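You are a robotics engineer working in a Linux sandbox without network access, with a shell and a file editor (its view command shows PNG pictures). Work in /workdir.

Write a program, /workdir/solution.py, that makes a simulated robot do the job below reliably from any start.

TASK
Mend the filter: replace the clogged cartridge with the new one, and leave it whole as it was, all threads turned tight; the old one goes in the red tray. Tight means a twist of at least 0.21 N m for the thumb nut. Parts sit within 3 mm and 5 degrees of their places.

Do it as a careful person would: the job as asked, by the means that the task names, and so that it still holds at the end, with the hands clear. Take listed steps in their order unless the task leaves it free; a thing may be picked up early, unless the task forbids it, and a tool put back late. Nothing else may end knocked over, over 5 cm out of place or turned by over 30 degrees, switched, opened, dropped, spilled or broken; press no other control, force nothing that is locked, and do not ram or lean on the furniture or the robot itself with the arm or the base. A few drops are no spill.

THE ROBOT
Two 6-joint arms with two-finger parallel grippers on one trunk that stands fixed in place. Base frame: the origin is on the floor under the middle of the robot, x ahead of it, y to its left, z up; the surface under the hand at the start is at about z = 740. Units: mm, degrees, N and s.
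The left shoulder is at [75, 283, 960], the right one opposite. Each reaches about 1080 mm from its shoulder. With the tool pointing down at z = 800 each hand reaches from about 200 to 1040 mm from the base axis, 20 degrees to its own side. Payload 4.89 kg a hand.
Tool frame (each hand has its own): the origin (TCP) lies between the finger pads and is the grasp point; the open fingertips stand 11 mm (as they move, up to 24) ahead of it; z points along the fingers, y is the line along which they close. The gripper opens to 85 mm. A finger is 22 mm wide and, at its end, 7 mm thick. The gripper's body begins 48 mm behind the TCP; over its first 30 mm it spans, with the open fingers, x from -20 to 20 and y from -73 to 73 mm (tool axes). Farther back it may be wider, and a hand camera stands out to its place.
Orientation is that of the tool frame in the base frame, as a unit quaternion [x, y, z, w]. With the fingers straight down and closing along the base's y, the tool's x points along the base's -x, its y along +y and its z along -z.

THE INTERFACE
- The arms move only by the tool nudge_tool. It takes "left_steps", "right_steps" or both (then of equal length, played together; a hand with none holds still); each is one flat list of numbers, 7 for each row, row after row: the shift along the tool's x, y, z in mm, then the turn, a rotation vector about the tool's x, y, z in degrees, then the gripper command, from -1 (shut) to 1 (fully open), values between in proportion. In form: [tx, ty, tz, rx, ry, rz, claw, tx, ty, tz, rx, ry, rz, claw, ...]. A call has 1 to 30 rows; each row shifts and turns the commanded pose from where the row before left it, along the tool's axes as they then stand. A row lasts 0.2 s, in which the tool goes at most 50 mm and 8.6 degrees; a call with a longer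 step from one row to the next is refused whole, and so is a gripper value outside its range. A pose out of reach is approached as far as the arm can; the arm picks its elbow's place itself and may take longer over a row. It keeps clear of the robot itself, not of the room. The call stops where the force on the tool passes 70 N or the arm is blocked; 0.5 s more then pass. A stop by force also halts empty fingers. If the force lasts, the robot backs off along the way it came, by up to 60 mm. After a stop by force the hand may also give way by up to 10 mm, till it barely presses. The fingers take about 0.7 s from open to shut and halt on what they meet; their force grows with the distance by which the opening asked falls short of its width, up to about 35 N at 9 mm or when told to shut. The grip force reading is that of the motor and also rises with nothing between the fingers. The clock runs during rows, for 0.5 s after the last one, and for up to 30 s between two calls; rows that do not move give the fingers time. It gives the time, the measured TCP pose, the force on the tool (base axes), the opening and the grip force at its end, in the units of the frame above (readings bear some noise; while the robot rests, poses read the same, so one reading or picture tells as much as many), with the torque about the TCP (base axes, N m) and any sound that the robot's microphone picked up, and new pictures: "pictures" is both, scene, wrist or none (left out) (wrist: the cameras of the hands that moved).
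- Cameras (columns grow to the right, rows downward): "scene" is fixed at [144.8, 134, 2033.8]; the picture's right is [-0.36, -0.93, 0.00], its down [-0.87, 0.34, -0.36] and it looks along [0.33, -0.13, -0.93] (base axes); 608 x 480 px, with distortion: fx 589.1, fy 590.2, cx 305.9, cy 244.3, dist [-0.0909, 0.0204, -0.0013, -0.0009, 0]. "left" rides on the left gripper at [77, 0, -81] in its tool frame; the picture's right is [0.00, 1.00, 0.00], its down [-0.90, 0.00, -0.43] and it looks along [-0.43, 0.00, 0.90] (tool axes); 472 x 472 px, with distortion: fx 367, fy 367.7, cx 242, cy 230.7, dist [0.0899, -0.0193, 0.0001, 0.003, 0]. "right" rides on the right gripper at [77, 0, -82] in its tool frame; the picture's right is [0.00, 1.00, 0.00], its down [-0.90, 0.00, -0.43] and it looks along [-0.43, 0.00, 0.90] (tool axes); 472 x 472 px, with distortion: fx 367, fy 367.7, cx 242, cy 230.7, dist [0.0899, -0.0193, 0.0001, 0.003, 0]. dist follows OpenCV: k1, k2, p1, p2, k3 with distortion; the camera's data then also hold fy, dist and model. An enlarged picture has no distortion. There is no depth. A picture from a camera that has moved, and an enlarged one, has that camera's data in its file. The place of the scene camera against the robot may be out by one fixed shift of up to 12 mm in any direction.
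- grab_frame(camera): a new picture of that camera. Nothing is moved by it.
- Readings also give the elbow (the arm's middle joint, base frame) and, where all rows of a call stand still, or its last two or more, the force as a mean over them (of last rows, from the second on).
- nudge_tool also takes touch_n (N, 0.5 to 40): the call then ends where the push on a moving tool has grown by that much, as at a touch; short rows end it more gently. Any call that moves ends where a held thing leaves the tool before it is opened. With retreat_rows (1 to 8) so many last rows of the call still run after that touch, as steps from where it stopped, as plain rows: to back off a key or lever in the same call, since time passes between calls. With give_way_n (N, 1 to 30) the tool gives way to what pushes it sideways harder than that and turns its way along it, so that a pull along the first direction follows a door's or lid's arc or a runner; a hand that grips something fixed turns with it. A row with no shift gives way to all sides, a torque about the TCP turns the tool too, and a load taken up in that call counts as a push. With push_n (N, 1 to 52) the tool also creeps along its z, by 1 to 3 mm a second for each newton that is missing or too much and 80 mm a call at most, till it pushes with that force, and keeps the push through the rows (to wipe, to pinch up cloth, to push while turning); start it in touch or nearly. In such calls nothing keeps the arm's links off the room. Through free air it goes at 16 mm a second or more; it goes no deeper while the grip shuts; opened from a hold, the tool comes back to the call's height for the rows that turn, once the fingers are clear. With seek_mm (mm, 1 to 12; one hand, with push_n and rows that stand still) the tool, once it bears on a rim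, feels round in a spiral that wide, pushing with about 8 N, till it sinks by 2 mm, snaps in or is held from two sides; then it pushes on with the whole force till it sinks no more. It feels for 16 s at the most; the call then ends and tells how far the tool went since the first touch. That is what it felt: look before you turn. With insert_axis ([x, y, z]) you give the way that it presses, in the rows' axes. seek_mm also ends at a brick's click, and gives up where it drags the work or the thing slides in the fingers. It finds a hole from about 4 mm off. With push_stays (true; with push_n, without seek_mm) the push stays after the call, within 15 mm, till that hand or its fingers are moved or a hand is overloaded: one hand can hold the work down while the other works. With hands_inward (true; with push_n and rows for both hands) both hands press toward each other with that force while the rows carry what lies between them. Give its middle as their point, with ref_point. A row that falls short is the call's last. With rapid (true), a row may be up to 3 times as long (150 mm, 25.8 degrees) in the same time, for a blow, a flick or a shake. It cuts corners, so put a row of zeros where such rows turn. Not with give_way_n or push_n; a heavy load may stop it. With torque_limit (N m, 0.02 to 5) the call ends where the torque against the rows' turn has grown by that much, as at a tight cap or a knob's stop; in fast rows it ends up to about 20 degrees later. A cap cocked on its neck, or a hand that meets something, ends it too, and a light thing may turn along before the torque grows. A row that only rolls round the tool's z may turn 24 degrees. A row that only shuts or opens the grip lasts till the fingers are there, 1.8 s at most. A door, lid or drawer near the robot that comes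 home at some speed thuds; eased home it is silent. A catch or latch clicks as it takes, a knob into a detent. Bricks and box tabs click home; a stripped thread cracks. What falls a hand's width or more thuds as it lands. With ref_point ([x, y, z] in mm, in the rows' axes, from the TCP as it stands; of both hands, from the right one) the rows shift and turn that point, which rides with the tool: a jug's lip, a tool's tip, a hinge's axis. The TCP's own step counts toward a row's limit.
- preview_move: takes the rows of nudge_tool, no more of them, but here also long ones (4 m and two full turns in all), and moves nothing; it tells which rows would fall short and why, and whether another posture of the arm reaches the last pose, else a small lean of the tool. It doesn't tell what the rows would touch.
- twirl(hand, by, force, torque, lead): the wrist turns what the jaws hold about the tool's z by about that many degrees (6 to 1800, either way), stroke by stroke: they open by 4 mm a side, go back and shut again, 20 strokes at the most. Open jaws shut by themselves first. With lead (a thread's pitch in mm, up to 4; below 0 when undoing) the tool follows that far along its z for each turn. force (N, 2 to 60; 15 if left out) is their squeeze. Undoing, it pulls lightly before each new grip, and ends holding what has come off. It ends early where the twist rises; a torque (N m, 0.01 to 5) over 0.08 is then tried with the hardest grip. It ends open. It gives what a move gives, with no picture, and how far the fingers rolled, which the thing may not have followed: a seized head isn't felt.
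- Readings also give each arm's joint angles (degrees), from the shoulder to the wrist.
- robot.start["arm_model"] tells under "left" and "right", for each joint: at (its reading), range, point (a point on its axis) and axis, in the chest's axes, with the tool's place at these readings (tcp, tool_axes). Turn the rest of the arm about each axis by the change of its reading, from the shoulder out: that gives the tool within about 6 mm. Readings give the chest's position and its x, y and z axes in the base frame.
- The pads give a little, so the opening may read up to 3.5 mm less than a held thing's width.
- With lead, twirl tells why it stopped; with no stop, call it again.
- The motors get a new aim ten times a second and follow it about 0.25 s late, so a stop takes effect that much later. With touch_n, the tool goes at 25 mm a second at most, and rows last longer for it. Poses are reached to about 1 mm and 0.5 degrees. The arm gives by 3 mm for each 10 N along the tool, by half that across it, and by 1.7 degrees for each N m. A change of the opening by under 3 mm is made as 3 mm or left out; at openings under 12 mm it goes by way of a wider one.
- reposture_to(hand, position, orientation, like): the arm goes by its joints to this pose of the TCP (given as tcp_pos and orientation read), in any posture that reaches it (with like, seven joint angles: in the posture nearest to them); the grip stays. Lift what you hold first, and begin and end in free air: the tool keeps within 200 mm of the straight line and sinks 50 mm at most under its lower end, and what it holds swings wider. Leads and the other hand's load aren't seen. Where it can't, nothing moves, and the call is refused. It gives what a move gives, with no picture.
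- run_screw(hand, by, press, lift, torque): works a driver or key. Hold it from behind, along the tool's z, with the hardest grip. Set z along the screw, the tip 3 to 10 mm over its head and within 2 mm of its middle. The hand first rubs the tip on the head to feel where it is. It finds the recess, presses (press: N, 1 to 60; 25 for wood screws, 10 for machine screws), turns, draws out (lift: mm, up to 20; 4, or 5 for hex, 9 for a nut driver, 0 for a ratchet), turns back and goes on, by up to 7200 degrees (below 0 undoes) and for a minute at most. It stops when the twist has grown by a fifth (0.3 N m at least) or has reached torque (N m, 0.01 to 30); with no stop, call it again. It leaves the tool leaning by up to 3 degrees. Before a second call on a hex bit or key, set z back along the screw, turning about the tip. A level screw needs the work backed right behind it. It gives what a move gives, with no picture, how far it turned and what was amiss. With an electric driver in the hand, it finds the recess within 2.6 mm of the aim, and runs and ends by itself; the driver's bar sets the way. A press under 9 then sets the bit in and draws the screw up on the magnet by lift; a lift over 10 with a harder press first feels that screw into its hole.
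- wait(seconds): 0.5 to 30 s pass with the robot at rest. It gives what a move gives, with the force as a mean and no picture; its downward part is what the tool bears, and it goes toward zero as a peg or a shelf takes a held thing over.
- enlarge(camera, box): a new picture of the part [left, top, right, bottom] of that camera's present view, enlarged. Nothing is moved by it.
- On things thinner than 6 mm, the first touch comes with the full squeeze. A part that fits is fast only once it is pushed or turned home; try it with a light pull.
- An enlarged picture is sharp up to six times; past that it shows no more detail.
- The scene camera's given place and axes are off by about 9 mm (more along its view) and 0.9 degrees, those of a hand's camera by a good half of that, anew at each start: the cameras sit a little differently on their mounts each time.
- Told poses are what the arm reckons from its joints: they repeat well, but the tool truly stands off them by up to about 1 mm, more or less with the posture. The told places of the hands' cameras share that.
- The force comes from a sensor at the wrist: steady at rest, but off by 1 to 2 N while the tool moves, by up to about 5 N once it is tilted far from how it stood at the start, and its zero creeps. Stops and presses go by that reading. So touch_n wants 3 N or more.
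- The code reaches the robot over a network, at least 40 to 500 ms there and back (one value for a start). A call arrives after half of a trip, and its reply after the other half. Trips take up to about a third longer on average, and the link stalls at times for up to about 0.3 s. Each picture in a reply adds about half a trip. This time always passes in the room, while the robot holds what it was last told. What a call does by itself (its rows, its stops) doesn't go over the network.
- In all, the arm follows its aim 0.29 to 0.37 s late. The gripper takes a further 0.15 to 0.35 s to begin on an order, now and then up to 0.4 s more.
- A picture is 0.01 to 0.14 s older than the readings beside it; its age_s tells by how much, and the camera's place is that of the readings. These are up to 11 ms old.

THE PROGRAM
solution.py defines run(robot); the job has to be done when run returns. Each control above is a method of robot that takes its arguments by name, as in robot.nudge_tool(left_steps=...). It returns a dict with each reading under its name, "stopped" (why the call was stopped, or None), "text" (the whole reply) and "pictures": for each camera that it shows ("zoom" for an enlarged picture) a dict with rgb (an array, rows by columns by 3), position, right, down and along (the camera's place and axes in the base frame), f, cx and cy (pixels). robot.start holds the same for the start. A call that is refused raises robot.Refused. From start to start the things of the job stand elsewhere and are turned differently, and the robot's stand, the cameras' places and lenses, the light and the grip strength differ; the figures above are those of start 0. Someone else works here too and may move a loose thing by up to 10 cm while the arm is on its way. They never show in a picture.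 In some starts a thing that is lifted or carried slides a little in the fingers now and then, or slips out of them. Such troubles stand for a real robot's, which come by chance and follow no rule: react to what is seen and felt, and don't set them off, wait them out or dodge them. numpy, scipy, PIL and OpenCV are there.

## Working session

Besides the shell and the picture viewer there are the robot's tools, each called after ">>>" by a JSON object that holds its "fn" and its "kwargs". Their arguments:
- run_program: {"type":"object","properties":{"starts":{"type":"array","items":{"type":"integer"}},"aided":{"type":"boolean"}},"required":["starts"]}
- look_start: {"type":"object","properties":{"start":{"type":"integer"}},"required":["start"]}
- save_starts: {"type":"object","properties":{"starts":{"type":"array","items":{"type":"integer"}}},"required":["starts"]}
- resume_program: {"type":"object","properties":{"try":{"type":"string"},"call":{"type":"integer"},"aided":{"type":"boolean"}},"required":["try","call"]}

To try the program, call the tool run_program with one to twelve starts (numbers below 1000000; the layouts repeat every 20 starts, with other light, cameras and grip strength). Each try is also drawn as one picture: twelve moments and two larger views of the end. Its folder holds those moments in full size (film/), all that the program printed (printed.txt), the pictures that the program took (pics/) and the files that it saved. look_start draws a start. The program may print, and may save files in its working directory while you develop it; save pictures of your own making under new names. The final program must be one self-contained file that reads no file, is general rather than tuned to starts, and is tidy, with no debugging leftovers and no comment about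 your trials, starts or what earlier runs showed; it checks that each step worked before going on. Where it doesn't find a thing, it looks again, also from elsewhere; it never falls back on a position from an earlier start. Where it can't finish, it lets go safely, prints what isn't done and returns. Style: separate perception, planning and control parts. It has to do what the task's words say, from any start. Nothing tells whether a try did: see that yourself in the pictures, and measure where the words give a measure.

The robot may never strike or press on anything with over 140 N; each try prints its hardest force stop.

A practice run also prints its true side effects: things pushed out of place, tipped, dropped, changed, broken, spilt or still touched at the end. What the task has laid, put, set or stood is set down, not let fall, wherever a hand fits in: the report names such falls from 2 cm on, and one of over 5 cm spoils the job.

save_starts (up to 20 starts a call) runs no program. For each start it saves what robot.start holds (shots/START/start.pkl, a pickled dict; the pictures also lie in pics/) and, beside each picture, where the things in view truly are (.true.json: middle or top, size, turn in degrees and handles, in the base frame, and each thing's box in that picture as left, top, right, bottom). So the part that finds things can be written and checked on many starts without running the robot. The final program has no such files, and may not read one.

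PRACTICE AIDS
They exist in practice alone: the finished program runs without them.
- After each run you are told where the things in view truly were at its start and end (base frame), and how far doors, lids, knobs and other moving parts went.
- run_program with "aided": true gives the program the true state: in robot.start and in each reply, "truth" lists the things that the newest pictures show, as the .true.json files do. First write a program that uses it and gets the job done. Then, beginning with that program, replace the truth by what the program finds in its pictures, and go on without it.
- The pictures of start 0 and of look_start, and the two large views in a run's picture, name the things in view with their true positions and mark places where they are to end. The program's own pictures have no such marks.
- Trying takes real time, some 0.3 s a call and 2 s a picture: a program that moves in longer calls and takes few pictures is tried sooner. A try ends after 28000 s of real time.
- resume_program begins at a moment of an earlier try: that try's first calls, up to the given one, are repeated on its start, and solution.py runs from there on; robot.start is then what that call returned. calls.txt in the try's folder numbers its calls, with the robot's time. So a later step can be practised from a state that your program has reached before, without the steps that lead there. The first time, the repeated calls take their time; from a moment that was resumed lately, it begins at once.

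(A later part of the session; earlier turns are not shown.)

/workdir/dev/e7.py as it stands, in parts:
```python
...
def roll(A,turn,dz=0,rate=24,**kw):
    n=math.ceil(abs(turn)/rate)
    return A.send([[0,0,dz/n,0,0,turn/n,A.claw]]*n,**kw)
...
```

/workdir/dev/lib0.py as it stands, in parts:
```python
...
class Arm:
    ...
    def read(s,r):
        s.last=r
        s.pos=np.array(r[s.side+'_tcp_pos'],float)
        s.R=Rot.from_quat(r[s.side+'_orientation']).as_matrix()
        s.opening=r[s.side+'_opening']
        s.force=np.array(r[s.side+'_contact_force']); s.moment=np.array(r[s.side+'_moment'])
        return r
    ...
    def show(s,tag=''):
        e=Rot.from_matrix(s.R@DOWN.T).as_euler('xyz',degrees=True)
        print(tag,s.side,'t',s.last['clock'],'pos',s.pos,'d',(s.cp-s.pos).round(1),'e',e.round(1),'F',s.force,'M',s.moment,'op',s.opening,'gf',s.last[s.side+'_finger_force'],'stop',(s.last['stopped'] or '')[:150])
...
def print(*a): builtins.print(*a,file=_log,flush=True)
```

View /workdir/v.png

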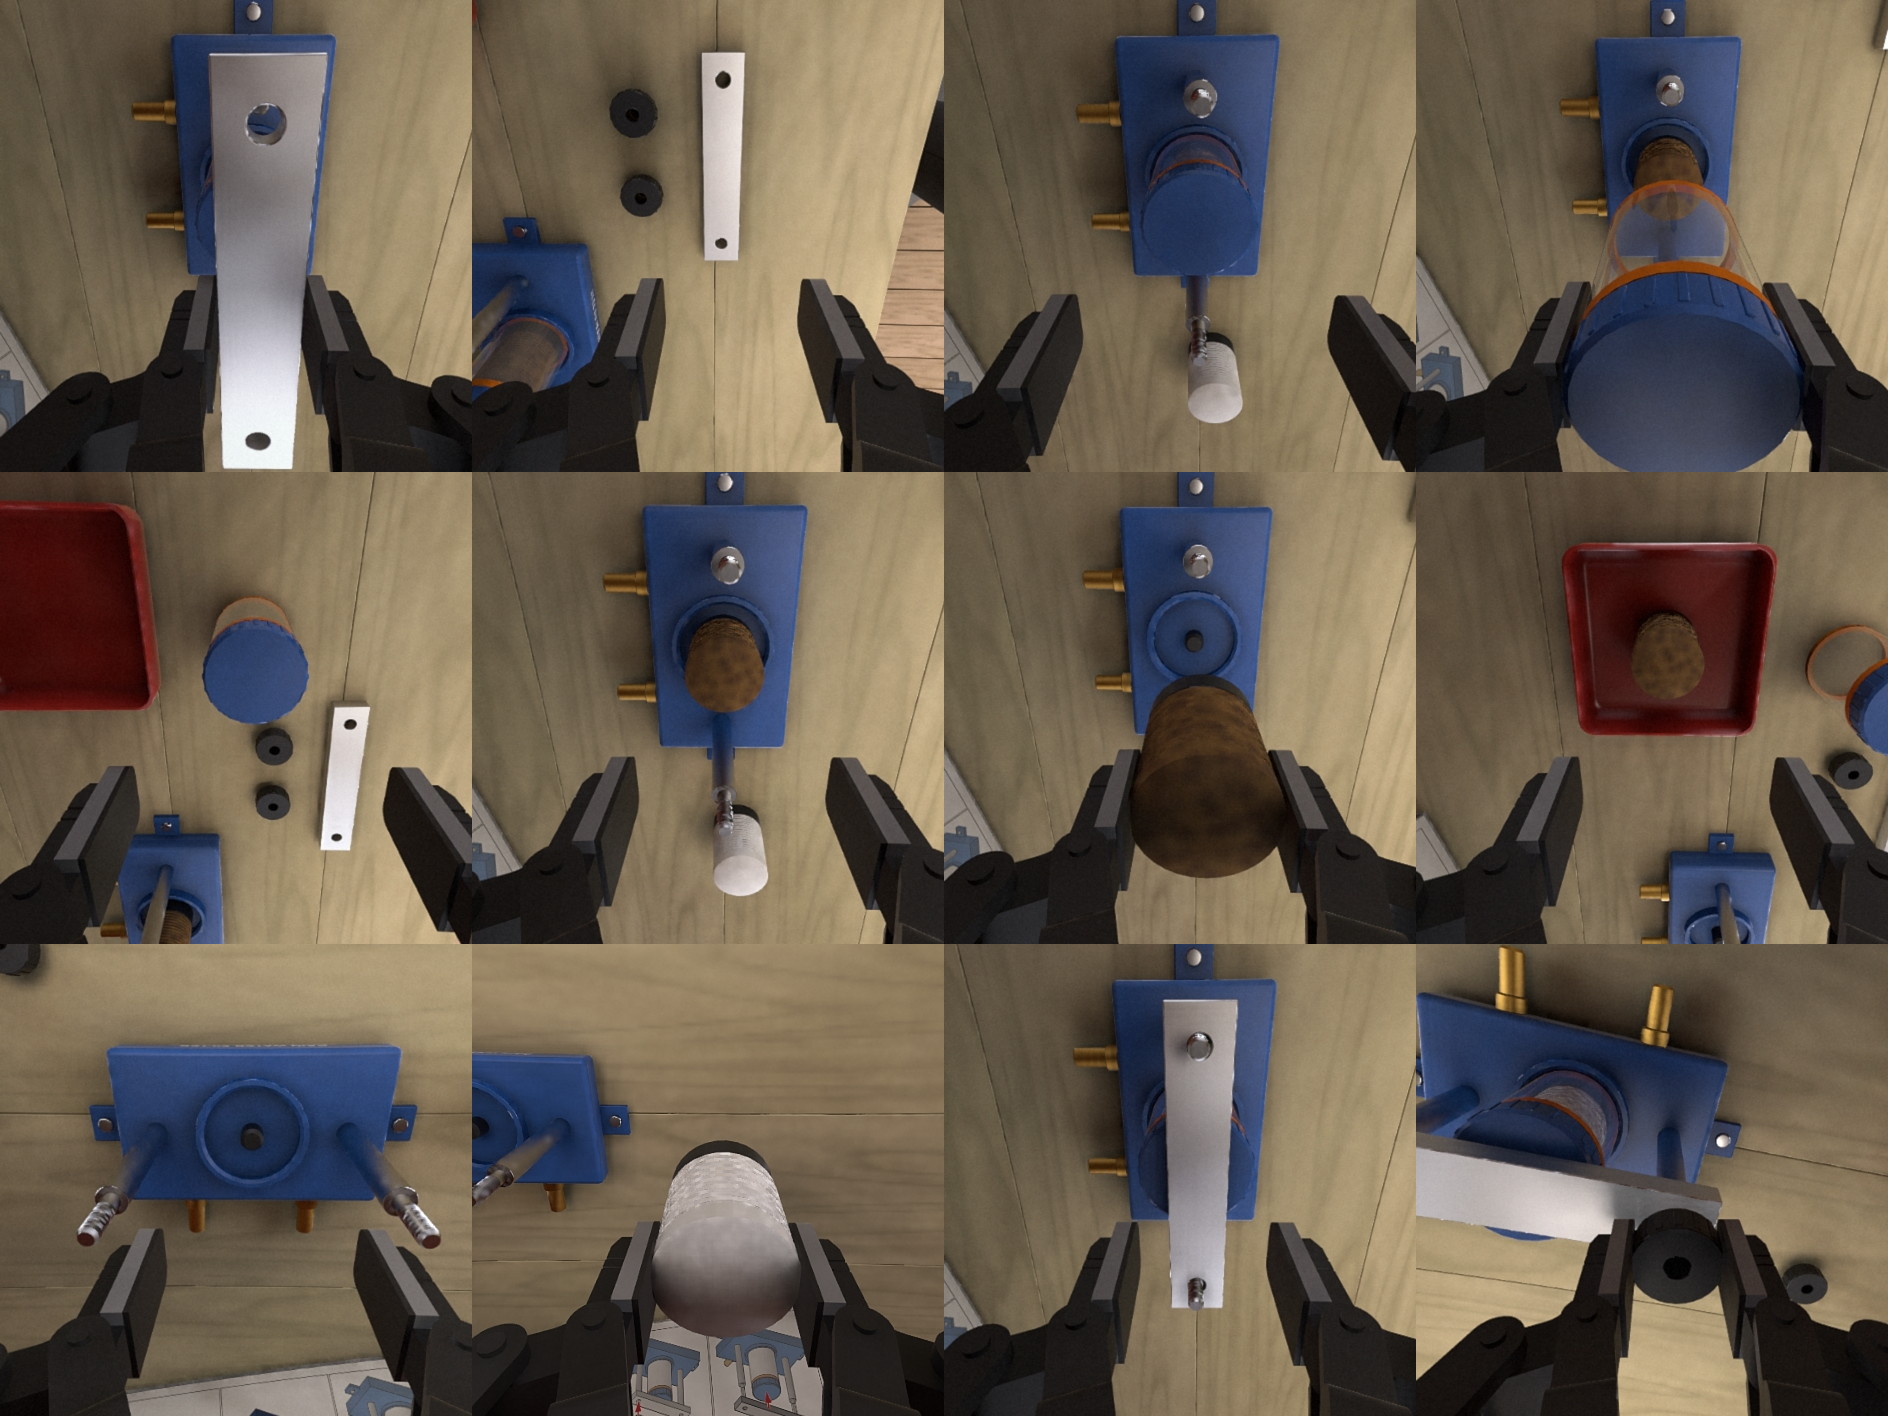

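```bash
cd /workdir && python3 - <<'E'
import pickle,numpy as np
np.set_printoptions(suppress=True,linewidth=200)
p=pickle.load(open('runs/008_start3/right_c1.pkl','rb'))
for k,v in p.items():
    if k not in('rgb','truth'): print(k,type(v).__name__,v)
for t in p['truth']: print({k:v for k,v in t.items() if k in('name','centre','size','yaw','tilt')})
for i in range(20):
    d=pickle.load(open(f'shots/{i}/start.pkl','rb'))
    print(i,d['left_tcp_pos'],d['right_tcp_pos'],d['left_orientation'],d['right_joint angles'][6],d['left_joint angles'][6],d['chest position'])
print(d.keys()); m=d['arm_model']
print(m.keys(), m['right'].keys() if hasattr(m['right'],'keys') else m['right'])
print(m['right']); print(m['left'])
E
```

```text
position ndarray [ 656.4  -22.3 1033.1]
right ndarray [-0.3023 -0.9532  0.0036]
down ndarray [-0.8594  0.2742  0.4314]
along ndarray [-0.4122  0.1273 -0.9021]
f float 367.0
cx float 242.0
cy float 230.7
fy float 367.7
dist ndarray [ 0.0899 -0.0193  0.0001  0.003   0.    ]
model str radial
age_s float 0.043
tcp ndarray [583.5   0.4 950.5]
R ndarray [[ 0.95375741 -0.30057683 -0.00060846]
 [-0.30057683 -0.9537494  -0.00395496]
 [ 0.00060846  0.00395496 -0.99999199]]
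opening float 85.2
{'name': 'new cartridge', 'centre': [533.0, 378.0, 770.0], 'size': [44.0, 44.0, 60.0], 'yaw': 86.0, 'tilt': 0}
{'name': 'clear sleeve', 'centre': [583.0, 0.0, 798.0], 'size': [58.0, 58.0, 72.0], 'yaw': -90.0, 'tilt': 0}
{'name': 'filter lid', 'centre': [583.0, 0.0, 837.0], 'size': [58.0, 58.0, 22.0], 'yaw': -90.0, 'tilt': 0}
{'name': 'clamp bar', 'centre': [583.0, 0.0, 854.0], 'size': [152.0, 28.0, 12.0], 'yaw': -90.0, 'tilt': 0}
{'name': 'thumb nut', 'centre': [583.0, 60.0, 869.0], 'size': [30.0, 30.0, 17.0], 'yaw': -90.0, 'tilt': 0}
{'name': 'thumb nut', 'centre': [583.0, -60.0, 869.0], 'size': [30.0, 30.0, 17.0], 'yaw': -90.0, 'tilt': 0}
{'name': 'clogged cartridge', 'centre': [583.0, 0.0, 792.0], 'size': [44.0, 44.0, 60.0], 'yaw': -90.0, 'tilt': 0}
{'name': 'red tray', 'size': [120.0, 120.0], 'yaw': 180.0}
{'name': 'red tray', 'centre': [638.0, -300.0, 757.0], 'size': [130.0, 130.0, 35.0], 'yaw': -90.0, 'tilt': 0}
{'name': 'leaflet', 'centre': [978.0, -71.0, 873.0], 'size': [420.0, 193.0, 265.0], 'yaw': -88.0, 'tilt': 0}
0 [554.7, 340.5, 1065.3] [537.4, -159.9, 1101.3] [0.001, 1.0, 0.0, -0.001] 14.4 -6.4 [-0.2, 0.1, 959.9]
1 [583.3, 121.0, 1080.1] [565.5, -357.4, 1096.3] [-0.001, 1.0, 0.0, 0.0] -8.2 16.9 [-0.1, -0.1, 959.9]
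2 [606.0, 321.8, 1067.2] [593.2, -142.4, 1118.0] [0.001, 1.0, 0.0, 0.0] 14.6 -3.9 [0.1, 0.0, 960.0]
3 [489.0, 274.6, 1080.6] [607.1, -206.1, 1124.2] [0.0, 1.0, 0.0, 0.0] 8.2 1.4 [-0.2, -0.2, 960.0]
4 [500.7, 252.8, 1126.9] [563.7, -240.5, 1155.4] [0.0, 1.0, 0.0, 0.0] 5.2 4.3 [-0.1, 0.1, 959.9]
5 [613.3, 168.7, 1109.6] [508.9, -336.4, 1110.0] [0.0, 1.0, 0.0, 0.0] -6.5 11.7 [-0.1, 0.1, 959.8]
6 [579.0, 278.9, 1134.7] [550.1, -108.3, 1129.1] [-0.001, 1.0, -0.001, 0.001] 19.1 0.8 [0.0, 0.1, 960.0]
7 [546.7, 121.4, 1093.0] [547.9, -377.7, 1139.3] [0.001, 1.0, 0.0, 0.0] -10.8 17.8 [0.1, -0.0, 960.0]
8 [548.5, 360.6, 1095.3] [539.7, -150.9, 1056.8] [0.001, 1.0, 0.0, 0.0] 15.2 -9.0 [-0.2, 0.2, 960.0]
9 [512.9, 224.5, 1152.7] [512.2, -227.1, 1131.8] [0.0, 1.0, 0.0, -0.001] 7.3 7.6 [0.0, 0.1, 959.9]
10 [533.9, 169.3, 1093.3] [539.1, -315.4, 1129.3] [0.001, 1.0, 0.0, 0.001] -3.4 13.3 [0.1, 0.0, 960.2]
11 [498.2, 257.5, 1133.1] [537.8, -157.7, 1106.2] [-0.001, 1.0, -0.001, 0.004] 14.6 3.8 [-0.2, 0.1, 960.0]
12 [587.1, 256.9, 1103.5] [493.7, -264.4, 1124.1] [0.001, 1.0, -0.001, 0.0] 2.8 3.0 [0.0, -0.2, 960.2]
13 [520.5, 207.6, 1108.0] [542.3, -143.2, 1082.3] [0.0, 1.0, 0.0, -0.001] 15.8 9.4 [0.1, -0.1, 959.9]
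14 [568.8, 248.9, 1090.8] [517.4, -215.3, 1155.3] [0.0, 1.0, -0.001, 0.001] 8.6 4.1 [0.0, -0.1, 960.2]
15 [542.4, 141.7, 1147.8] [568.4, -246.3, 1126.2] [0.0, 1.0, 0.0, 0.0] 4.6 16.0 [-0.2, -0.0, 960.2]
16 [664.2, 301.4, 1065.4] [521.3, -205.6, 1131.6] [0.001, 1.0, 0.0, 0.0] 9.6 -1.5 [0.1, -0.0, 960.0]
17 [534.8, 169.1, 1087.7] [667.9, -372.6, 1100.9] [0.0, 1.0, -0.001, 0.001] -8.2 13.4 [-0.1, -0.0, 960.0]
18 [569.2, 193.0, 1100.2] [494.9, -263.3, 1125.0] [0.0, 1.0, -0.001, 0.001] 3.0 10.1 [0.0, -0.1, 960.0]
19 [573.9, 245.9, 1157.3] [622.1, -225.1, 1087.0] [0.0, 1.0, 0.0, 0.0] 6.0 4.4 [0.1, -0.0, 959.9]
dict_keys(['stopped', 'text', 'clock', 'left_tcp_pos', 'left_orientation', 'left_contact_force', 'left_moment', 'left_opening', 'left_finger_force', 'left_joint angles', 'left_elbow', 'right_tcp_pos', 'right_orientation', 'right_contact_force', 'right_moment', 'right_opening', 'right_finger_force', 'right_joint angles', 'right_elbow', 'chest position', 'chest axes', 'pictures', 'arm_model'])
dict_keys(['left', 'right']) dict_keys(['at', 'range', 'point', 'axis', 'slides', 'tcp', 'tool_axes'])
{'at': [6.11, 12.28, 0.0, 84.5, 96.84, 89.97, 6.05], 'range': [[-170.0, 170.0], [-95.0, 112.0], [0.0, 0.0], [2.0, 164.0], [-66.0, 273.0], [-170.0, 170.0], [-175.0, 175.0]], 'point': [[60.0, -420.0, 0.0], [45.3, -282.8, 0.0], [45.3, -282.8, 0.0], [149.2, -403.4, 415.3], [536.2, -362.0, 369.0], [522.7, -235.7, 369.0], [622.2, -225.0, 269.1]], 'axis': [[0.0, 0.0, 1.0], [-0.1065, 0.9943, 0.0], [0.0, 0.0, 0.0], [-0.1065, 0.9943, 0.0], [0.1065, -0.9943, 0.0], [-0.9943, -0.1065, -0.0011], [0.001, 0.0007, -1.0]], 'slides': [False, False, False, False, False, False, False], 'tcp': [622.3, -224.9, 127.0], 'tool_axes': [[-1.0, -0.0011, -0.001], [-0.0011, 1.0, 0.0007], [0.001, 0.0007, -1.0]]}
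{'at': [4.4, 4.54, 0.01, 83.16, 87.75, 89.99, 4.4], 'range': [[-170.0, 170.0], [-95.0, 112.0], [0.0, 0.0], [2.0, 164.0], [-66.0, 273.0], [-170.0, 170.0], [-175.0, 175.0]], 'point': [[60.0, 420.0, 0.0], [49.4, 282.4, 0.0], [49.4, 282.4, 0.0], [93.0, 410.4, 423.7], [483.6, 380.4, 439.4], [473.8, 253.7, 439.4], [573.6, 246.0, 339.4]], 'axis': [[0.0, 0.0, -1.0], [0.0768, 0.997, 0.0], [0.0, 0.0, 0.0], [0.0768, 0.997, 0.0], [-0.0768, -0.997, 0.0], [0.997, -0.0768, 0.0008], [-0.0008, 0.0003, 1.0]], 'slides': [False, False, False, False, False, False, False], 'tcp': [573.7, 246.0, 197.4], 'tool_axes': [[-1.0, 0.0, -0.0008], [0.0, 1.0, -0.0003], [0.0008, -0.0003, -1.0]]}
```

```bash
cd /workdir && grep -h -i -m3 "preview" -A6 runs/00[2-5]*/printed.txt | cut -c1-400 | head -40; grep -n "preview" dev/*.py | cut -c1-250; sed -n 1,60p dev/e7.py
```

```text
def j7(A): return A.last[A.side+'_joint angles'][6]
def roll(A,turn,dz=0,rate=24,**kw):
    n=math.ceil(abs(turn)/rate)
    return A.send([[0,0,dz/n,0,0,turn/n,A.claw]]*n,**kw)
def shot(robot,A,name):
    r=robot.grab_frame(camera=A.side); p=dict(r['pictures'][A.side]); p['tcp']=A.pos; p['R']=A.R; p['truth']=r['truth']; p['opening']=A.opening; save(p,name); return r
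def cart(robot,L,tag):
    r=robot.grab_frame(camera='left'); t=truth(r,'new cartridge')
    if not t: t=truth(robot.grab_frame(camera='scene'),'new cartridge')
    if not t: print(tag,'unseen'); return None
    t=t[0]; print(tag,L.last['clock'],t['centre'],t['tilt'],'rel',(np.array(t['centre'])-L.pos).round(1),'op',L.opening,(L.last['stopped'] or '')[:80]); return t
def run(robot):
    L=Arm(robot,'left'); A=Arm(robot,'right')
    X,Y,_=truth(robot.start,'clamp bar')[0]['centre']
    c=np.array(truth(robot.start,'new cartridge')[0]['centre'])
    L.move([430,max(400,Y+350),1080],down(0))
    for B,s in ((A,1),(L,-1)):
        B.move([X,Y,1010],down(0)); shot(robot,B,B.side+'_c0')
        B.move([X,Y,950],down(0)); roll(B,s*(-135-j7(B)))
        for k in range(4):
            if k: roll(B,s*90)
            shot(robot,B,f'{B.side}_c{k+1}')
        roll(B,s*(-j7(B)))
        if B is A: A.move([X-50,Y-350,1060],down(0)); shot(robot,A,'tray')
    L.move([c[0],c[1],1000],down(0)); shot(robot,L,'new_hi'); t=cart(robot,L,'hi')
    for k in range(5):
        if t is None or t['tilt']>10: break
        c=np.array(t['centre']); L.move([c[0],c[1],890],down(90 if abs(c[1]-Y)<130 and abs(c[0]-X)<90 else 0)); L.grip(75); shot(robot,L,f'new_lo{k}'); t=cart(robot,L,'lo')
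        if t is None or t['tilt']>10: break
        c=np.array(t['centre']); L.move([c[0],c[1],830]); L.move([c[0],c[1],798],touch_n=5); L.grip(0); cart(robot,L,'grip')
        L.move([c[0],c[1],950]); shot(robot,L,f'held{k}'); cart(robot,L,'up')
        if L.opening>30:
            L.move([X-100,Y+200,950]); cart(robot,L,'carried')
        if L.opening>30:
            L.move([X-100,Y+200,820]); L.move([X-100,Y+200,790],touch_n=4)
        else: brief(L.last)
        L.grip(75); L.move(L.cp*[1,1,0]+[0,0,950]); t=cart(robot,L,'end')
```

```bash
mkdir -p /workdir/src && cd /workdir/src && cat > a_head.py <<'E'
"""Replace the clogged cartridge of a clamped filter with a two-armed robot.

Lengths are in mm, angles in degrees, forces in N and torques in N m. A pose is a 4 x 4 matrix.
"""
import math
from dataclasses import dataclass

import cv2
import numpy as np
from scipy.optimize import least_squares
from scipy.spatial.transform import Rotation

# ---------------------------------------------------------------------------------------------
# Geometry and the shapes of the parts
# ---------------------------------------------------------------------------------------------


def pose(shift=(0, 0, 0), turn=(0, 0, 0)):
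    """The pose with this origin and this rotation vector."""
    matrix = np.eye(4)
    matrix[:3, :3] = cv2.Rodrigues(np.radians(np.asarray(turn, float)))[0]
    matrix[:3, 3] = shift
    return matrix


def apply(matrix, points):
    return np.asarray(points, float) @ matrix[:3, :3].T + matrix[:3, 3]


def heading(vector):
    return math.degrees(math.atan2(vector[1], vector[0]))


def wrap(angle, period=360.0):
    return (angle + period / 2) % period - period / 2


def cylinder(radius, bottom, top):
    angles = np.linspace(0, 2 * np.pi, 60, endpoint=False)
    return np.array([(radius * np.cos(a), radius * np.sin(a), z) for z in (bottom, top) for a in angles])


def box(length, width, bottom, top):
    return np.array([(x * length / 2, y * width / 2, z) for x in (-1, 1) for y in (-1, 1) for z in (bottom, top)])


@dataclass(frozen=True, eq=False)
class Shape:
    """A convex piece of one colour, given by its corner points."""
    colour: str
    points: np.ndarray


@dataclass(frozen=True, eq=False)
class Part:
    """A thing of the job. Its frame lies in the middle of its underside, with z up."""
    name: str
    shapes: tuple       # the first one is its main body, the others tell its ends apart
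    width: float        # between the fingers
    height: float
    grip: float = 0.0   # height of the TCP over the underside when it is held from above
    period: float = 0.0  # it looks the same after this turn about z; 0 for round things


NUT = Part("thumb nut", (Shape("black", cylinder(14.8, 5, 17)),), 30, 17, 26.5)
BAR = Part("clamp bar", (Shape("pale", box(152, 28, 0, 12)),), 28, 12, 26, 180)
COVER = Part("sleeve with its lid", (Shape("blue", cylinder(29, 72, 86)), Shape("orange", cylinder(29, 0, 4))),
             58, 86, 66)
NEW = Part("new cartridge", (Shape("pale", cylinder(22, 6, 60)), Shape("black", cylinder(22, 0, 6))), 44, 60, 58)
OLD = Part("clogged cartridge", (Shape("brown", cylinder(22, 6, 60)), Shape("black", cylinder(22, 0, 6))), 44, 60, 57)
TRAY = Part("red tray", (Shape("red", box(126, 126, 0, 35)),), 130, 35, period=90)
BASE = Part("filter base", (Shape("blue", box(170, 100, 0, 22)),), 100, 22, period=180)

BENCH = 740.0       # the bench top lies at about this height
TRAY_FLOOR = 4.0    # heights over the bench top: the tray's floor,
SEAT = 22.0         # the seat of the cartridge and the sleeve,
BAR_SEAT = 108.0    # the underside of the bar,
NUT_SEAT = 120.0    # the underside of a tight nut,
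STUD_TIP = 135.0    # and the tips of the studs
STUD_OFFSET = 60.0  # of each stud from the filter's middle, along the filter's x
PITCH = 1.25
THREAD_LENGTH = 7.5  # a nut's way from where its thread takes to its seat


def fingertip(opening):
    """How far the fingertips stand ahead of the TCP."""
    return float(np.interp(opening, (0, 30, 44, 58, 72, 85), (24.0, 24.0, 22.4, 19.8, 16.0, 11.2)))

E
cat > b_see.py <<'E'

# ---------------------------------------------------------------------------------------------
# Perception
# ---------------------------------------------------------------------------------------------


class View:
    """One picture of a hand camera, freed of distortion and sorted into colours."""

    def __init__(self, picture, tool, opening, mount=np.eye(4)):
        self.told = np.eye(4)
        axes = np.column_stack([picture["right"], picture["down"], picture["along"]])
        self.told[:3, :3] = Rotation.from_matrix(axes).as_matrix()
        self.told[:3, 3] = picture["position"]
        self.camera = self.told @ mount
        self.inverse = np.linalg.inv(self.camera)
        self.focal = np.array([picture["f"], picture.get("fy", picture["f"])])
        self.centre = np.array([picture["cx"], picture["cy"]])
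        lens = np.array([[self.focal[0], 0, self.centre[0]], [0, self.focal[1], self.centre[1]], [0, 0, 1]])
        distortion = np.asarray(picture.get("dist", np.zeros(5)), float)
        raw = np.asarray(picture["rgb"], np.float32)
        self.rgb = cv2.GaussianBlur(cv2.undistort(raw, lens, distortion), (0, 0), 0.8)
        filled = cv2.undistort(np.ones(raw.shape[:2], np.float32), lens, distortion) > 0.99
        self.seen = cv2.erode(filled.astype(np.uint8), np.ones((5, 5), np.uint8), borderValue=0)
        self._hide_fingers(tool, opening)
        self.masks = self._sort_colours()

    def _hide_fingers(self, tool, opening):
        inner, tip = opening / 2, fingertip(opening) + 1
        finger = [(x, y, z) for x in (-12, 12) for y, z in ((inner - 0.5, tip), (inner + 10, tip), (inner - 0.5, -45))]
        finger += [(x, y, z) for x in (-20, 20) for y, z in ((inner + 18, tip - 32), (75, -42))]
        for side in (1, -1):
            pixels = self.project(apply(tool, np.array(finger) * (1, side, 1)))
            cv2.fillConvexPoly(self.seen, cv2.convexHull(pixels.round().astype(np.int32)), 0)

    def _sort_colours(self):
        """Colours are judged against the wooden bench top, which cancels the light and the camera's cast."""
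        logs = np.log(self.rgb + 4)
        red, blue, light = logs[..., 0] - logs[..., 1], logs[..., 2] - logs[..., 1], logs[..., 1]
        wood = (self.seen > 0) & (red > -0.05) & (red < 0.28) & (blue > -0.5) & (blue < -0.12) & (light > 3.8)
        if wood.sum() < 2000:
            wood = self.seen > 0
        red, blue, light = (channel - np.median(channel[wood]) for channel in (red, blue, light))
        masks = {
            "bench": (np.hypot(red, blue) < 0.11) & (light > -0.9),
            "black": (light < np.where(blue > 0.08, -0.6, -1.05)) & (blue > -0.15) & (blue < 0.48) & (abs(red) < 0.3),
            "pale": (light >= -0.6) & (blue > 0.11) & (blue < 0.42) & (abs(red) < 0.2),
            "blue": (blue > 0.45) & (red < -0.2),
            "red": (red > 0.7) & (blue > -0.45),
            "orange": (red > 0.25) & (blue < -0.4),
            "brown": (red > 0.1) & (red < 0.7) & (blue < -0.12) & (light < -0.15),
        }
        return {name: cv2.medianBlur(mask.astype(np.uint8), 3) & self.seen for name, mask in masks.items()}

    def project(self, points):
        local = apply(self.inverse, points)
        return local[..., :2] / np.maximum(local[..., 2:], 1.0) * self.focal + self.centre

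    def on_plane(self, pixels, height):
        """The points at this height that the pixels show."""
        flat = (np.asarray(pixels, float) - self.centre) / self.focal
        rays = np.concatenate([flat, np.ones(flat.shape[:-1] + (1,))], -1) @ self.camera[:3, :3].T
        return self.camera[:3, 3] + rays * (height - self.camera[2, 3]) / np.minimum(rays[..., 2:], -1e-3)

    def outline(self, points, count):
        """Evenly spread points on the silhouette of a convex piece: in space, as pixels, and their outward normals."""
        pixels = self.project(points)
        corners = cv2.convexHull(pixels.astype(np.float32), returnPoints=False)[:, 0]
        following = np.roll(corners, -1)
        sides = pixels[following] - pixels[corners]
        lengths = np.maximum(np.linalg.norm(sides, axis=1), 1e-6)
        ends = np.cumsum(lengths)
        along = (np.arange(count) + 0.5) / count * ends[-1]
        k = np.searchsorted(ends, along)
        share = (1 - (ends[k] - along) / lengths[k])[:, None]
        spots = points[corners[k]] * (1 - share) + points[following[k]] * share
        return spots, self.project(spots), sides[k, ::-1] * (1, -1) / lengths[k, None]


def sample(image, pixels):
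    """The image's values at an array of rows of pixels, zero outside."""
    pixels = pixels.astype(np.float32)
    return cv2.remap(image, pixels[..., 0], pixels[..., 1], cv2.INTER_LINEAR, borderValue=0).astype(np.float32)


def likeness(view, shape, place):
    """About 1 where a shape at this place is filled with its colour and ends at its outline, down to 0 and less."""
    _, pixels, normals = view.outline(apply(place, shape.points), 48)
    middle = pixels.mean(0)
    inside = np.stack([middle + (pixels - middle) * share for share in (0.45, 0.7)] + [pixels - 2.5 * normals])
    outside = np.stack([pixels + 3 * normals, pixels + 5 * normals])
    mask = view.masks[shape.colour]
    seen_inside, seen_outside = sample(view.seen, inside), sample(view.seen, outside)
    if seen_inside.mean() < 0.5:
        return 0.0
    return float(sample(mask, inside).sum() / seen_inside.sum()
                 - sample(mask, outside).sum() / max(seen_outside.sum(), 1.0))


def find_edges(view, shape, place, reach):
    """Points of a shape's outline (in its own frame), the edges found for them, and the outline's normals."""
    spots, pixels, normals = view.outline(apply(place, shape.points), 96)
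    steps = np.arange(-reach - 3, reach + 3.1, 0.5)
    lines = pixels[:, None] + steps[None, :, None] * normals[:, None]
    colours, member = sample(view.rgb, lines), sample(view.masks[shape.colour], lines)
    seen = sample(view.seen, lines)
    slope = np.linalg.norm(colours[:, 2:] - colours[:, :-2], axis=2)[:, 4:-4]
    change = member[:, :-10] * (1 - member[:, 10:]) * seen[:, 10:]
    strength = slope * change * np.exp(-0.5 * (steps[5:-5] / (reach + 1)) ** 2)
    best = strength[:, 1:-1].argmax(1) + 1
    rows = np.arange(len(best))
    before, peak, after = (slope[rows, best + k] for k in (-1, 0, 1))
    offset = steps[best + 5] + 0.5 * np.clip((after - before) / np.maximum(2 * (2 * peak - before - after), 1e-3), -1, 1)
    found = strength[rows, best] > 2.0
    edges = pixels + offset[:, None] * normals
    return apply(np.linalg.inv(place), spots[found]), edges[found], normals[found]


def fit_outline(view, shapes, place_for, spreads, reaches=(10, 5, 2.5, 2.5)):
    """Fit place_for(values) to the edges in a picture; each value is expected within its spread of zero.

    Returns the place and the share of the main outline that lies on an edge.
    """
    spreads = np.asarray(spreads, float)
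    values = np.zeros(len(spreads))
    agreeing = 0
    for reach in reaches:
        spots, edges, normals = map(np.concatenate, zip(*(find_edges(view, shape, place_for(values), reach)
                                                          for shape in shapes)))
        if len(spots) < 10:
            return place_for(values), 0.0
        weights = np.ones(len(spots))

        def gaps(trial):
            return ((view.project(apply(place_for(trial), spots)) - edges) * normals).sum(1)

        for _ in range(4):
            now = gaps(values)
            slopes = np.column_stack([(gaps(values + 0.05 * unit) - now) / 0.05 for unit in np.eye(len(values))])
            normal = slopes.T @ (slopes * weights[:, None]) + np.diag(1 / spreads ** 2)
            values = values - np.linalg.solve(normal, slopes.T @ (weights * now) + values / spreads ** 2)
            weights = 1 / (1 + (gaps(values) / (0.3 * reach)) ** 2)
        agreeing = (abs(gaps(values)) < 1.5).sum()
    return place_for(values), agreeing / 96


def slide_fit(view, part, place, reaches=(10, 5, 2.5, 2.5), rise=1e-3):
    """Fit a part that is free to slide and turn on its support; rise is how unsure its height is."""
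    alike = not part.period and abs(place[2, 2]) > 0.9

    def place_for(values):
        turned = pose(turn=(0, 0, values[3])) @ pose(-place[:3, 3]) @ place
        return pose(place[:3, 3] + values[:3]) @ turned

    return fit_outline(view, part.shapes, place_for, (20, 20, rise, 1e-3 if alike else 20), reaches)


def seeds(view, shape, height, width):
    """Points at this height that lie in the middle of patches of the shape's colour and about its width."""
    mask = cv2.morphologyEx(view.masks[shape.colour], cv2.MORPH_CLOSE, np.ones((7, 7), np.uint8))
    count, labels, stats, centres = cv2.connectedComponentsWithStats(mask)
    points = []
    for label in 1 + np.argsort(-stats[1:, cv2.CC_STAT_AREA])[:12]:
        point = view.on_plane(centres[label], height)
        size = width * view.focal[0] / np.linalg.norm(point - view.camera[:3, 3])
        if stats[label, cv2.CC_STAT_AREA] < 0.25 * size ** 2:
            continue
        points.append(point)
        depth = cv2.distanceTransform((labels == label).astype(np.uint8), cv2.DIST_L2, 5)
        for _ in range(3):
            _, deepest, _, pixel = cv2.minMaxLoc(depth)
            if deepest < 0.25 * size:
                break
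            if np.linalg.norm(pixel - centres[label]) > 0.2 * size:
                points.append(view.on_plane(pixel, height))
            cv2.circle(depth, pixel, int(size), 0, -1)
    return points


def find_nut_pair(view, bench):
    """The places of the two nuts on the filter, as this picture alone shows them, or None."""
    nuts = []
    for point in seeds(view, NUT.shapes[0], bench + NUT_SEAT + 11, NUT.width):
        place, support = slide_fit(view, NUT, pose(point - (0, 0, 11)), rise=5)
        if support > 0.5 and likeness(view, NUT.shapes[0], place) > 0.6:
            nuts.append((support, place[:3, 3]))
    pairs = [(a[0] + b[0], a[1], b[1]) for k, a in enumerate(nuts) for b in nuts[:k]
             if abs(np.linalg.norm(a[1] - b[1]) - 2 * STUD_OFFSET) < 15]
    return max(pairs, key=lambda pair: pair[0])[1:] if pairs else None


def calibrate(sightings, bench):
    """From (view, nut pair) seen all round the filter: the camera's true place on its mount, and the filter's frame.

    Returns both, and the error that is left, in pixels.
    """
    first, second = sightings[0][1]
    way = wrap(heading(second - first) - 90, 180) + 90
    axis = np.array([math.cos(math.radians(way)), math.sin(math.radians(way)), 0])
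    knobs = np.array([(-STUD_OFFSET, 0, NUT_SEAT + 11), (STUD_OFFSET, 0, NUT_SEAT + 11)])
    seen = [view.project(np.array(sorted(pair, key=lambda p: p @ axis)) + (0, 0, 11)) for view, pair in sightings]

    def unpack(values):
        return pose(values[:3], values[3:6]), pose((values[6], values[7], bench), (0, 0, values[8]))

    def gaps(values):
        mount, frame = unpack(values)
        result = []
        for (view, _), pixels in zip(sightings, seen):
            local = apply(np.linalg.inv(view.told @ mount) @ frame, knobs)
            result.append((local[:, :2] / local[:, 2:] * view.focal + view.centre - pixels).ravel())
        return np.concatenate(result + [values[:3] / 30, values[3:6] / 2])

    values = least_squares(gaps, np.r_[np.zeros(6), (first + second)[:2] / 2, way], loss="soft_l1").x
    return (*unpack(values), float(np.sqrt(np.mean(gaps(values)[:-6] ** 2))))

E
cat > ../dev/load.py <<'E'
import glob,pickle,time,sys
for _f in sorted(glob.glob('/workdir/src/[a-y]_*.py')): exec(compile(open(_f).read(),_f,'exec'))
np.set_printoptions(suppress=True,precision=2,linewidth=220)
def toolof(p):
    if 'tcp' in p:
        T=np.eye(4); T[:3,:3]=p['R']; T[:3,3]=p['tcp']; return T
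    C=np.eye(4); C[:3,:3]=np.column_stack([p['right'],p['down'],p['along']]); C[:3,3]=p['position']
    M=np.eye(4); M[:3,:3]=np.column_stack([[0,1,0],[-.903,0,-.43],[-.43,0,.903]]); M[:3,3]=[77,0,-82]
    return C@np.linalg.inv(M)
def view(path,mount=np.eye(4),opening=None):
    p=pickle.load(open(path+'.pkl','rb')); v=View(p,toolof(p),opening or p.get('opening',85),mount); v.p=p; v.tool=toolof(p); return v
def true(p,name): return [np.array(t['centre']) for t in p['truth'] if t['name']==name and 'centre' in t]
COL={'bench':(90,90,60),'black':(0,255,0),'pale':(255,255,255),'blue':(0,0,255),'red':(255,0,0),'brown':(140,60,140),'orange':(255,160,0)}
def classes(v):
    im=np.zeros(v.rgb.shape,np.uint8); im[v.seen==0]=(40,40,40)
    for k,c in COL.items(): im[v.masks[k]>0]=c
    return im
def draw(v,items=(),s=1):
    im=cv2.resize(np.clip(v.rgb,0,255).astype(np.uint8),None,fx=s,fy=s,interpolation=cv2.INTER_CUBIC)
    for part,place in items:
        for sh in part.shapes:
            _,px,_=v.outline(apply(place,sh.points),96)
            for q in px: cv2.circle(im,tuple(((q+.5)*s-.5).round().astype(int).tolist()),0 if s==1 else 1,(0,255,0),-1)
    for c in cv2.findContours(v.seen,cv2.RETR_LIST,cv2.CHAIN_APPROX_NONE)[0]: cv2.drawContours(im,[(c*s).astype(np.int32)],-1,(255,0,255),1)
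    return im
def sheet(ims,cols=4,name='/workdir/v.png',scale=1):
    ims=list(ims)+[np.zeros_like(ims[0])]*(-len(ims)%cols)
    W=np.vstack([np.hstack(ims[i:i+cols]) for i in range(0,len(ims),cols)])
    if scale!=1: W=cv2.resize(W,None,fx=scale,fy=scale,interpolation=cv2.INTER_AREA)
    cv2.imwrite(name,W[...,::-1])
E
cat > ../dev/t_cal.py <<'E'
from load import *
M={}
for d in sorted(glob.glob('/workdir/runs/00[89]_*')):
    for side in('right','left'):
        t=time.time()
        vs=[view(f'{d}/{side}_c{k}') for k in range(5)]
        S=[(v,find_nut_pair(v,740)) for v in vs]; ok=[s for s in S if s[1]]
        mount,frame,err=calibrate(ok,740); M[d,side]=mount
        c=true(vs[0].p,'clamp bar')[0]
        print(d[-7:],side,len(ok),'err %.2f'%err,'d',frame[:2,3]-c[:2],'yaw %.2f'%heading(frame[:3,0]),'mount',mount[:3,3],np.degrees(cv2.Rodrigues(mount[:3,:3])[0].ravel()),'%.1fs'%(time.time()-t))
pickle.dump(M,open('/workdir/dev/mounts.pkl','wb'))
E
cd /workdir && python3 dev/t_cal.py
```

```text
_start1 right 4 err 0.35 d [0.46 0.35] yaw 89.58 mount [ 0.54 -2.14 -4.22] [0.35 0.05 0.01] 0.2s
_start1 left 5 err 0.20 d [0.46 0.52] yaw 89.86 mount [-0.8   5.34  0.04] [ 0.43 -0.13 -0.05] 0.2s
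start10 right 5 err 0.20 d [ 0.43 -1.28] yaw 89.82 mount [-3.46 -1.54 -2.73] [-0.53  0.17  0.1 ] 0.2s
start10 left 5 err 0.18 d [ 0.32 -0.9 ] yaw 90.30 mount [-5.22  4.43 -7.73] [-0.8  -0.08  0.02] 0.3s
start11 right 4 err 0.14 d [ 0.62 -0.14] yaw 89.64 mount [-0.79 -6.59  2.98] [0.04 0.41 0.17] 0.2s
start11 left 4 err 0.27 d [ 1.88 -1.18] yaw 89.81 mount [-0.25  3.59  6.16] [0.39 0.08 0.01] 0.2s
start12 right 5 err 0.26 d [-0.39 -0.21] yaw 90.17 mount [-1.55 -0.45  0.86] [-0.35  0.13  0.04] 0.2s
start12 left 5 err 0.16 d [ 0.9  -0.63] yaw 90.14 mount [-0.63  1.15  2.46] [ 0.22 -0.11 -0.06] 0.2s
_start2 right 5 err 0.53 d [0.05 0.18] yaw 90.65 mount [8.8  2.37 8.18] [0.3  0.4  0.12] 0.2s
_start2 left 5 err 0.13 d [-0.13  0.65] yaw 90.18 mount [2.38 0.7  4.65] [-0.47  0.2   0.08] 0.2s
_start3 right 3 err 0.11 d [-0.51  0.04] yaw 89.73 mount [1.03 1.24 4.57] [-0.02 -0.25 -0.14] 0.2s
_start3 left 5 err 0.13 d [-0.29  0.33] yaw 90.20 mount [ 3.4   0.56 -0.22] [-0.27 -0.03 -0.06] 0.2s
_start4 right 5 err 0.24 d [ 0.04 -0.78] yaw 90.31 mount [-0.54 -5.8  15.04] [-0.36 -0.1  -0.05] 0.2s
_start4 left 5 err 0.18 d [ 0.51 -1.01] yaw 90.01 mount [-1.37  4.93 -4.15] [0.05 0.2  0.08] 0.2s
_start5 right 4 err 0.26 d [-0.34 -0.09] yaw 90.67 mount [-3.49  0.05  3.57] [ 0.52 -0.01  0.02] 0.2s
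_start5 left 5 err 0.19 d [-0.8  -0.04] yaw 90.14 mount [ 0.63  1.13 -3.46] [ 0.05 -0.03  0.01] 0.2s
_start6 right 5 err 0.19 d [0.17 0.37] yaw 90.03 mount [3.46 5.74 3.26] [-0.15  0.13  0.03] 0.2s
_start6 left 5 err 0.30 d [0.91 0.7 ] yaw 90.44 mount [-1.22 -3.27 -0.65] [0.76 0.24 0.14] 0.2s
_start7 right 5 err 0.26 d [ 0.73 -0.05] yaw 90.33 mount [ 0.3  -0.54  6.69] [-0.12  0.26  0.16] 0.2s
_start7 left 5 err 0.19 d [ 0.31 -0.24] yaw 90.32 mount [ 3.62  3.34 -8.23] [-0.64  0.17  0.07] 0.2s
_start8 right 5 err 0.25 d [-0.23 -0.67] yaw 90.03 mount [1.57 0.56 5.47] [0.45 0.19 0.14] 0.2s
_start8 left 5 err 0.22 d [-0.26 -1.18] yaw 89.90 mount [-5.76  4.02 -2.16] [-0.23  0.29  0.15] 0.2s
_start9 right 4 err 0.24 d [ 0.52 -0.49] yaw 89.83 mount [ 1.34 -1.37 10.35] [-0.38  0.42  0.2 ] 0.2s
_start9 left 5 err 0.27 d [-0.38 -0.6 ] yaw 89.77 mount [ -1.7    3.1  -10.91] [-0.04 -0.07 -0.08] 0.2s
start13 right 5 err 0.66 d [ 0.52 -0.37] yaw 90.07 mount [ 1.92 -1.31 -5.39] [0.43 0.24 0.07] 0.2s
start13 left 4 err 0.13 d [-0.94  0.34] yaw 90.28 mount [-7.61 -0.37 -0.39] [-0.31 -0.12 -0.03] 0.3s
start14 right 5 err 0.12 d [-0.28  0.31] yaw 90.48 mount [-2.71 -0.4   1.02] [-0.2  -0.19 -0.08] 0.2s
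start14 left 5 err 0.19 d [-0.18  0.48] yaw 89.78 mount [-1.11  2.46  4.53] [0.65 0.16 0.13] 0.2s
start15 right 5 err 0.15 d [ 0.47 -0.96] yaw 89.38 mount [-2.18  2.62 -0.56] [-0.1  -0.07  0.01] 0.2s
start15 left 5 err 0.14 d [-0.59 -0.82] yaw 89.96 mount [-0.62  4.25 -0.94] [ 0.03 -0.22 -0.09] 0.2s
start16 right 5 err 0.23 d [-0.22 -0.16] yaw 90.51 mount [-0.53  2.02  5.16] [-0.14 -0.45 -0.22] 0.2s
start16 left 5 err 0.24 d [-0.44 -1.2 ] yaw 89.99 mount [ 5.84 -0.8  -1.88] [ 0.01 -0.01 -0.06] 0.3s
start17 right 3 err 0.11 d [ 0.64 -0.51] yaw 89.84 mount [-0.45  1.67  4.54] [-0.32  0.32  0.15] 0.2s
start17 left 5 err 0.15 d [ 1.47 -0.78] yaw 90.28 mount [-0.57 -7.48 -5.2 ] [0.03 0.24 0.13] 0.2s
start18 right 4 err 0.16 d [-0.22 -0.48] yaw 90.01 mount [-4.86  2.89 -1.8 ] [-0.26 -0.27 -0.05] 0.2s
start18 left 5 err 0.21 d [ 0.49 -0.08] yaw 89.95 mount [ 0.91  1.46 -1.42] [-0.26 -0.07 -0.03] 0.2s
start19 right 5 err 0.16 d [ 0.04 -0.08] yaw 90.74 mount [ -3.25  -3.5  -10.82] [0.31 0.01 0.04] 0.2s
start19 left 5 err 0.16 d [-1.   -0.16] yaw 90.07 mount [ 2.13 -0.64 15.13] [-0.19 -0.23 -0.12] 0.2s
start20 right 4 err 0.20 d [0.71 0.28] yaw 90.00 mount [-3.17  1.52  7.63] [ 0.27 -0.02  0.04] 0.2s
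start20 left 5 err 0.26 d [ 1.11 -0.1 ] yaw 89.66 mount [-4.59  3.59  4.82] [-0.25 -0.04  0.06] 0.2s
start21 right 5 err 0.25 d [-0.46  0.29] yaw 89.69 mount [-4.03  3.82 -2.94] [0.35 0.1  0.07] 0.2s
start21 left 5 err 0.20 d [-0.31  1.  ] yaw 90.09 mount [-2.73  3.26  3.81] [ 0.11 -0.28 -0.07] 0.2s
start22 right 4 err 0.16 d [ 0.38 -0.49] yaw 90.17 mount [-0.32 -0.87 -9.49] [-0.35  0.22  0.1 ] 0.2s
start22 left 4 err 0.26 d [ 0.18 -0.88] yaw 89.91 mount [-1.32  4.59 -0.03] [-0.42 -0.22 -0.13] 0.2s
start23 right 5 err 0.13 d [-0.5   0.19] yaw 89.99 mount [-5.05 -0.18  0.55] [-0.45  0.51  0.24] 0.2s
start23 left 5 err 0.12 d [-0.48 -0.36] yaw 90.40 mount [-3.44  3.25 -3.73] [0.22 0.54 0.29] 0.2s
start24 right 5 err 0.28 d [ 0.42 -0.28] yaw 89.71 mount [-1.5   0.15  1.75] [-0.22  0.2   0.11] 0.2s
start24 left 5 err 0.18 d [ 0.55 -0.54] yaw 89.61 mount [ 2.89 -0.39 -6.79] [0.05 0.1  0.06] 0.2s
```

```bash
cd /workdir && cat > dev/t2.py <<'E'
from load import *
ims=[]
for d in sorted(glob.glob('/workdir/runs/00[89]_*')):
    for side in('right','left'):
        for k in range(5):
            v=view(f'{d}/{side}_c{k}')
            if not find_nut_pair(v,740):
                out=[];it=[]
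                for point in seeds(v,NUT.shapes[0],871,30):
                    pl,s=slide_fit(v,NUT,pose(point-(0,0,11)),rise=5); out.append((pl[:3,3].round(1).tolist(),round(s,2),round(likeness(v,NUT.shapes[0],pl),2))); it.append((NUT,pl))
                print(d[-7:],side,k,out)
                if len(ims)<12: ims+=[draw(v,it),classes(v)]
sheet(ims)
E
python3 dev/t2.py
```

```text
_start1 right 4 [([486.0, -52.5, 849.0], np.float64(0.17), 0.43), ([480.7, -162.4, 860.1], np.float64(0.88), 0.92)]
start11 right 1 [([581.8, 55.7, 857.9], np.float64(0.2), 0.13), ([584.3, 44.6, 862.6], np.float64(0.15), 0.38), ([422.9, 52.5, 861.2], np.float64(0.15), 0.26), ([425.9, 42.6, 863.6], np.float64(0.31), 0.34), ([424.1, 73.1, 862.0], np.float64(0.34), 0.57), ([581.8, 158.7, 870.2], np.float64(0.75), 0.84), ([582.1, 158.5, 870.4], np.float64(0.71), 0.86), ([653.6, 92.8, 896.6], np.float64(0.23), 0.19)]
start11 left 1 [([591.8, 145.3, 857.7], np.float64(0.18), 0.11), ([591.4, 159.9, 865.0], np.float64(0.38), 0.75), ([431.7, 98.4, 863.6], np.float64(0.19), 0.22), ([433.3, 103.0, 864.5], np.float64(0.36), 0.5), ([430.7, 73.2, 862.9], np.float64(0.35), 0.52), ([590.7, 43.5, 868.8], np.float64(0.8), 0.91), ([590.8, 43.6, 869.0], np.float64(0.8), 0.91), ([654.9, 118.9, 893.9], np.float64(0.2), 0.18)]
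_start3 right 1 [([586.5, -46.3, 853.2], np.float64(0.19), 0.09), ([588.0, -58.9, 867.2], np.float64(0.44), 0.86), ([424.4, -15.1, 860.4], np.float64(0.18), 0.19), ([430.1, -28.9, 864.9], np.float64(0.44), 0.57), ([438.8, -1.2, 871.2], np.float64(0.4), 0.47), ([587.5, 57.1, 867.3], np.float64(0.82), 0.91), ([587.7, 56.9, 867.7], np.float64(0.8), 0.91), ([658.5, -12.6, 860.4], np.float64(0.11), -0.09), ([620.3, -12.1, 868.7], np.float64(0.28), 0.04)]
_start3 right 4 [([589.0, 54.5, 855.5], np.float64(0.12), 0.38), ([583.0, -56.1, 865.0], np.float64(0.88), 0.9)]
_start5 right 4 [([485.8, 9.1, 866.8], np.float64(0.61), 0.59), ([494.3, 12.3, 860.6], np.float64(0.08), 0.35), ([486.7, -110.6, 865.2], np.float64(0.9), 0.9), ([353.9, -143.7, 860.0], 0.0, 0.11)]
_start9 right 1 [([588.4, -47.3, 853.2], np.float64(0.15), 0.14), ([590.8, -58.1, 869.6], np.float64(0.44), 0.73), ([425.0, -18.5, 861.1], np.float64(0.16), 0.2), ([429.0, -29.1, 864.1], np.float64(0.35), 0.45), ([428.6, 0.7, 863.9], np.float64(0.34), 0.57), ([590.0, 58.8, 872.2], np.float64(0.78), 0.87), ([590.6, 57.9, 873.1], np.float64(0.67), 0.9), ([660.3, -3.9, 861.1], np.float64(0.19), 0.03)]
start13 left 1 [([429.8, 63.9, 861.9], np.float64(0.17), 0.25), ([428.2, 64.8, 860.6], np.float64(0.17), 0.25), ([428.1, 49.9, 860.7], np.float64(0.16), 0.17), ([511.5, 93.0, 860.0], 0.0, 0.2), ([590.1, 93.2, 859.8], np.float64(0.18), 0.21), ([589.1, 101.6, 862.1], np.float64(0.43), 0.71), ([587.3, -14.8, 862.2], np.float64(0.77), 0.92), ([587.5, -14.5, 862.6], np.float64(0.75), 0.92), ([652.5, 63.6, 891.3], np.float64(0.21), 0.27)]
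start17 right 1 [([592.2, -157.3, 862.9], np.float64(0.18), 0.36), ([590.8, -161.0, 861.3], np.float64(0.23), 0.49), ([428.1, -94.8, 860.8], np.float64(0.17), 0.23), ([431.9, -102.3, 863.8], np.float64(0.34), 0.44), ([433.2, -73.6, 864.9], np.float64(0.35), 0.57), ([589.7, -44.6, 866.3], np.float64(0.81), 0.89), ([590.0, -45.1, 866.9], np.float64(0.76), 0.91), ([652.0, -119.9, 892.7], np.float64(0.17), 0.22)]
start17 right 4 [([585.6, -155.6, 863.5], np.float64(0.89), 0.89), ([585.7, -155.3, 863.8], np.float64(0.85), 0.89), ([586.5, -36.4, 864.5], np.float64(0.48), 0.38), ([627.5, -62.8, 882.6], np.float64(0.15), 0.1)]
start18 right 1 [([638.6, -157.5, 862.7], np.float64(0.2), 0.24), ([637.8, -164.3, 864.6], np.float64(0.33), 0.83), ([618.6, -28.8, 860.3], 0.0, 0.12), ([635.0, -49.9, 861.8], np.float64(0.75), 0.89), ([480.3, -97.8, 862.4], np.float64(0.17), 0.23), ([479.5, -107.3, 861.5], np.float64(0.35), 0.48), ([483.3, -83.7, 864.7], np.float64(0.34), 0.51), ([698.9, -122.9, 889.7], np.float64(0.18), 0.19)]
start20 right 1 [([593.4, -5.4, 871.7], np.float64(0.1), 0.31), ([590.9, -11.1, 862.2], np.float64(0.12), 0.39), ([424.7, 16.7, 861.3], np.float64(0.18), 0.25), ([429.1, 4.4, 864.8], np.float64(0.35), 0.42), ([428.1, 34.0, 864.0], np.float64(0.36), 0.59), ([587.7, 105.0, 868.5], np.float64(0.85), 0.91), ([587.9, 104.7, 868.9], np.float64(0.84), 0.93), ([655.3, 38.1, 894.1], np.float64(0.18), 0.22)]
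start22 right 1 [([383.7, 72.8, 859.3], np.float64(0.33), 0.46), ([384.4, 39.4, 860.2], np.float64(0.35), 0.39), ([355.2, 99.4, 861.9], np.float64(0.17), 0.0), ([537.9, 95.5, 860.6], np.float64(0.12), -0.03), ([540.6, 49.0, 865.9], np.float64(0.18), 0.44), ([533.9, 156.2, 856.9], np.float64(0.38), 0.84), ([604.1, 94.3, 886.9], np.float64(0.16), 0.17)]
start22 left 1 [([382.8, 100.1, 859.7], np.float64(0.33), 0.45), ([368.6, 99.1, 850.2], np.float64(0.29), 0.41), ([352.0, 124.5, 861.0], np.float64(0.16), 0.47), ([381.3, 65.5, 859.0], np.float64(0.33), 0.5), ([546.0, 154.0, 868.3], np.float64(0.16), 0.52), ([539.9, 41.2, 860.6], np.float64(0.91), 0.95), ([539.9, 41.3, 860.7], np.float64(0.91), 0.95), ([603.8, 117.7, 889.9], np.float64(0.15), 0.22)]
```

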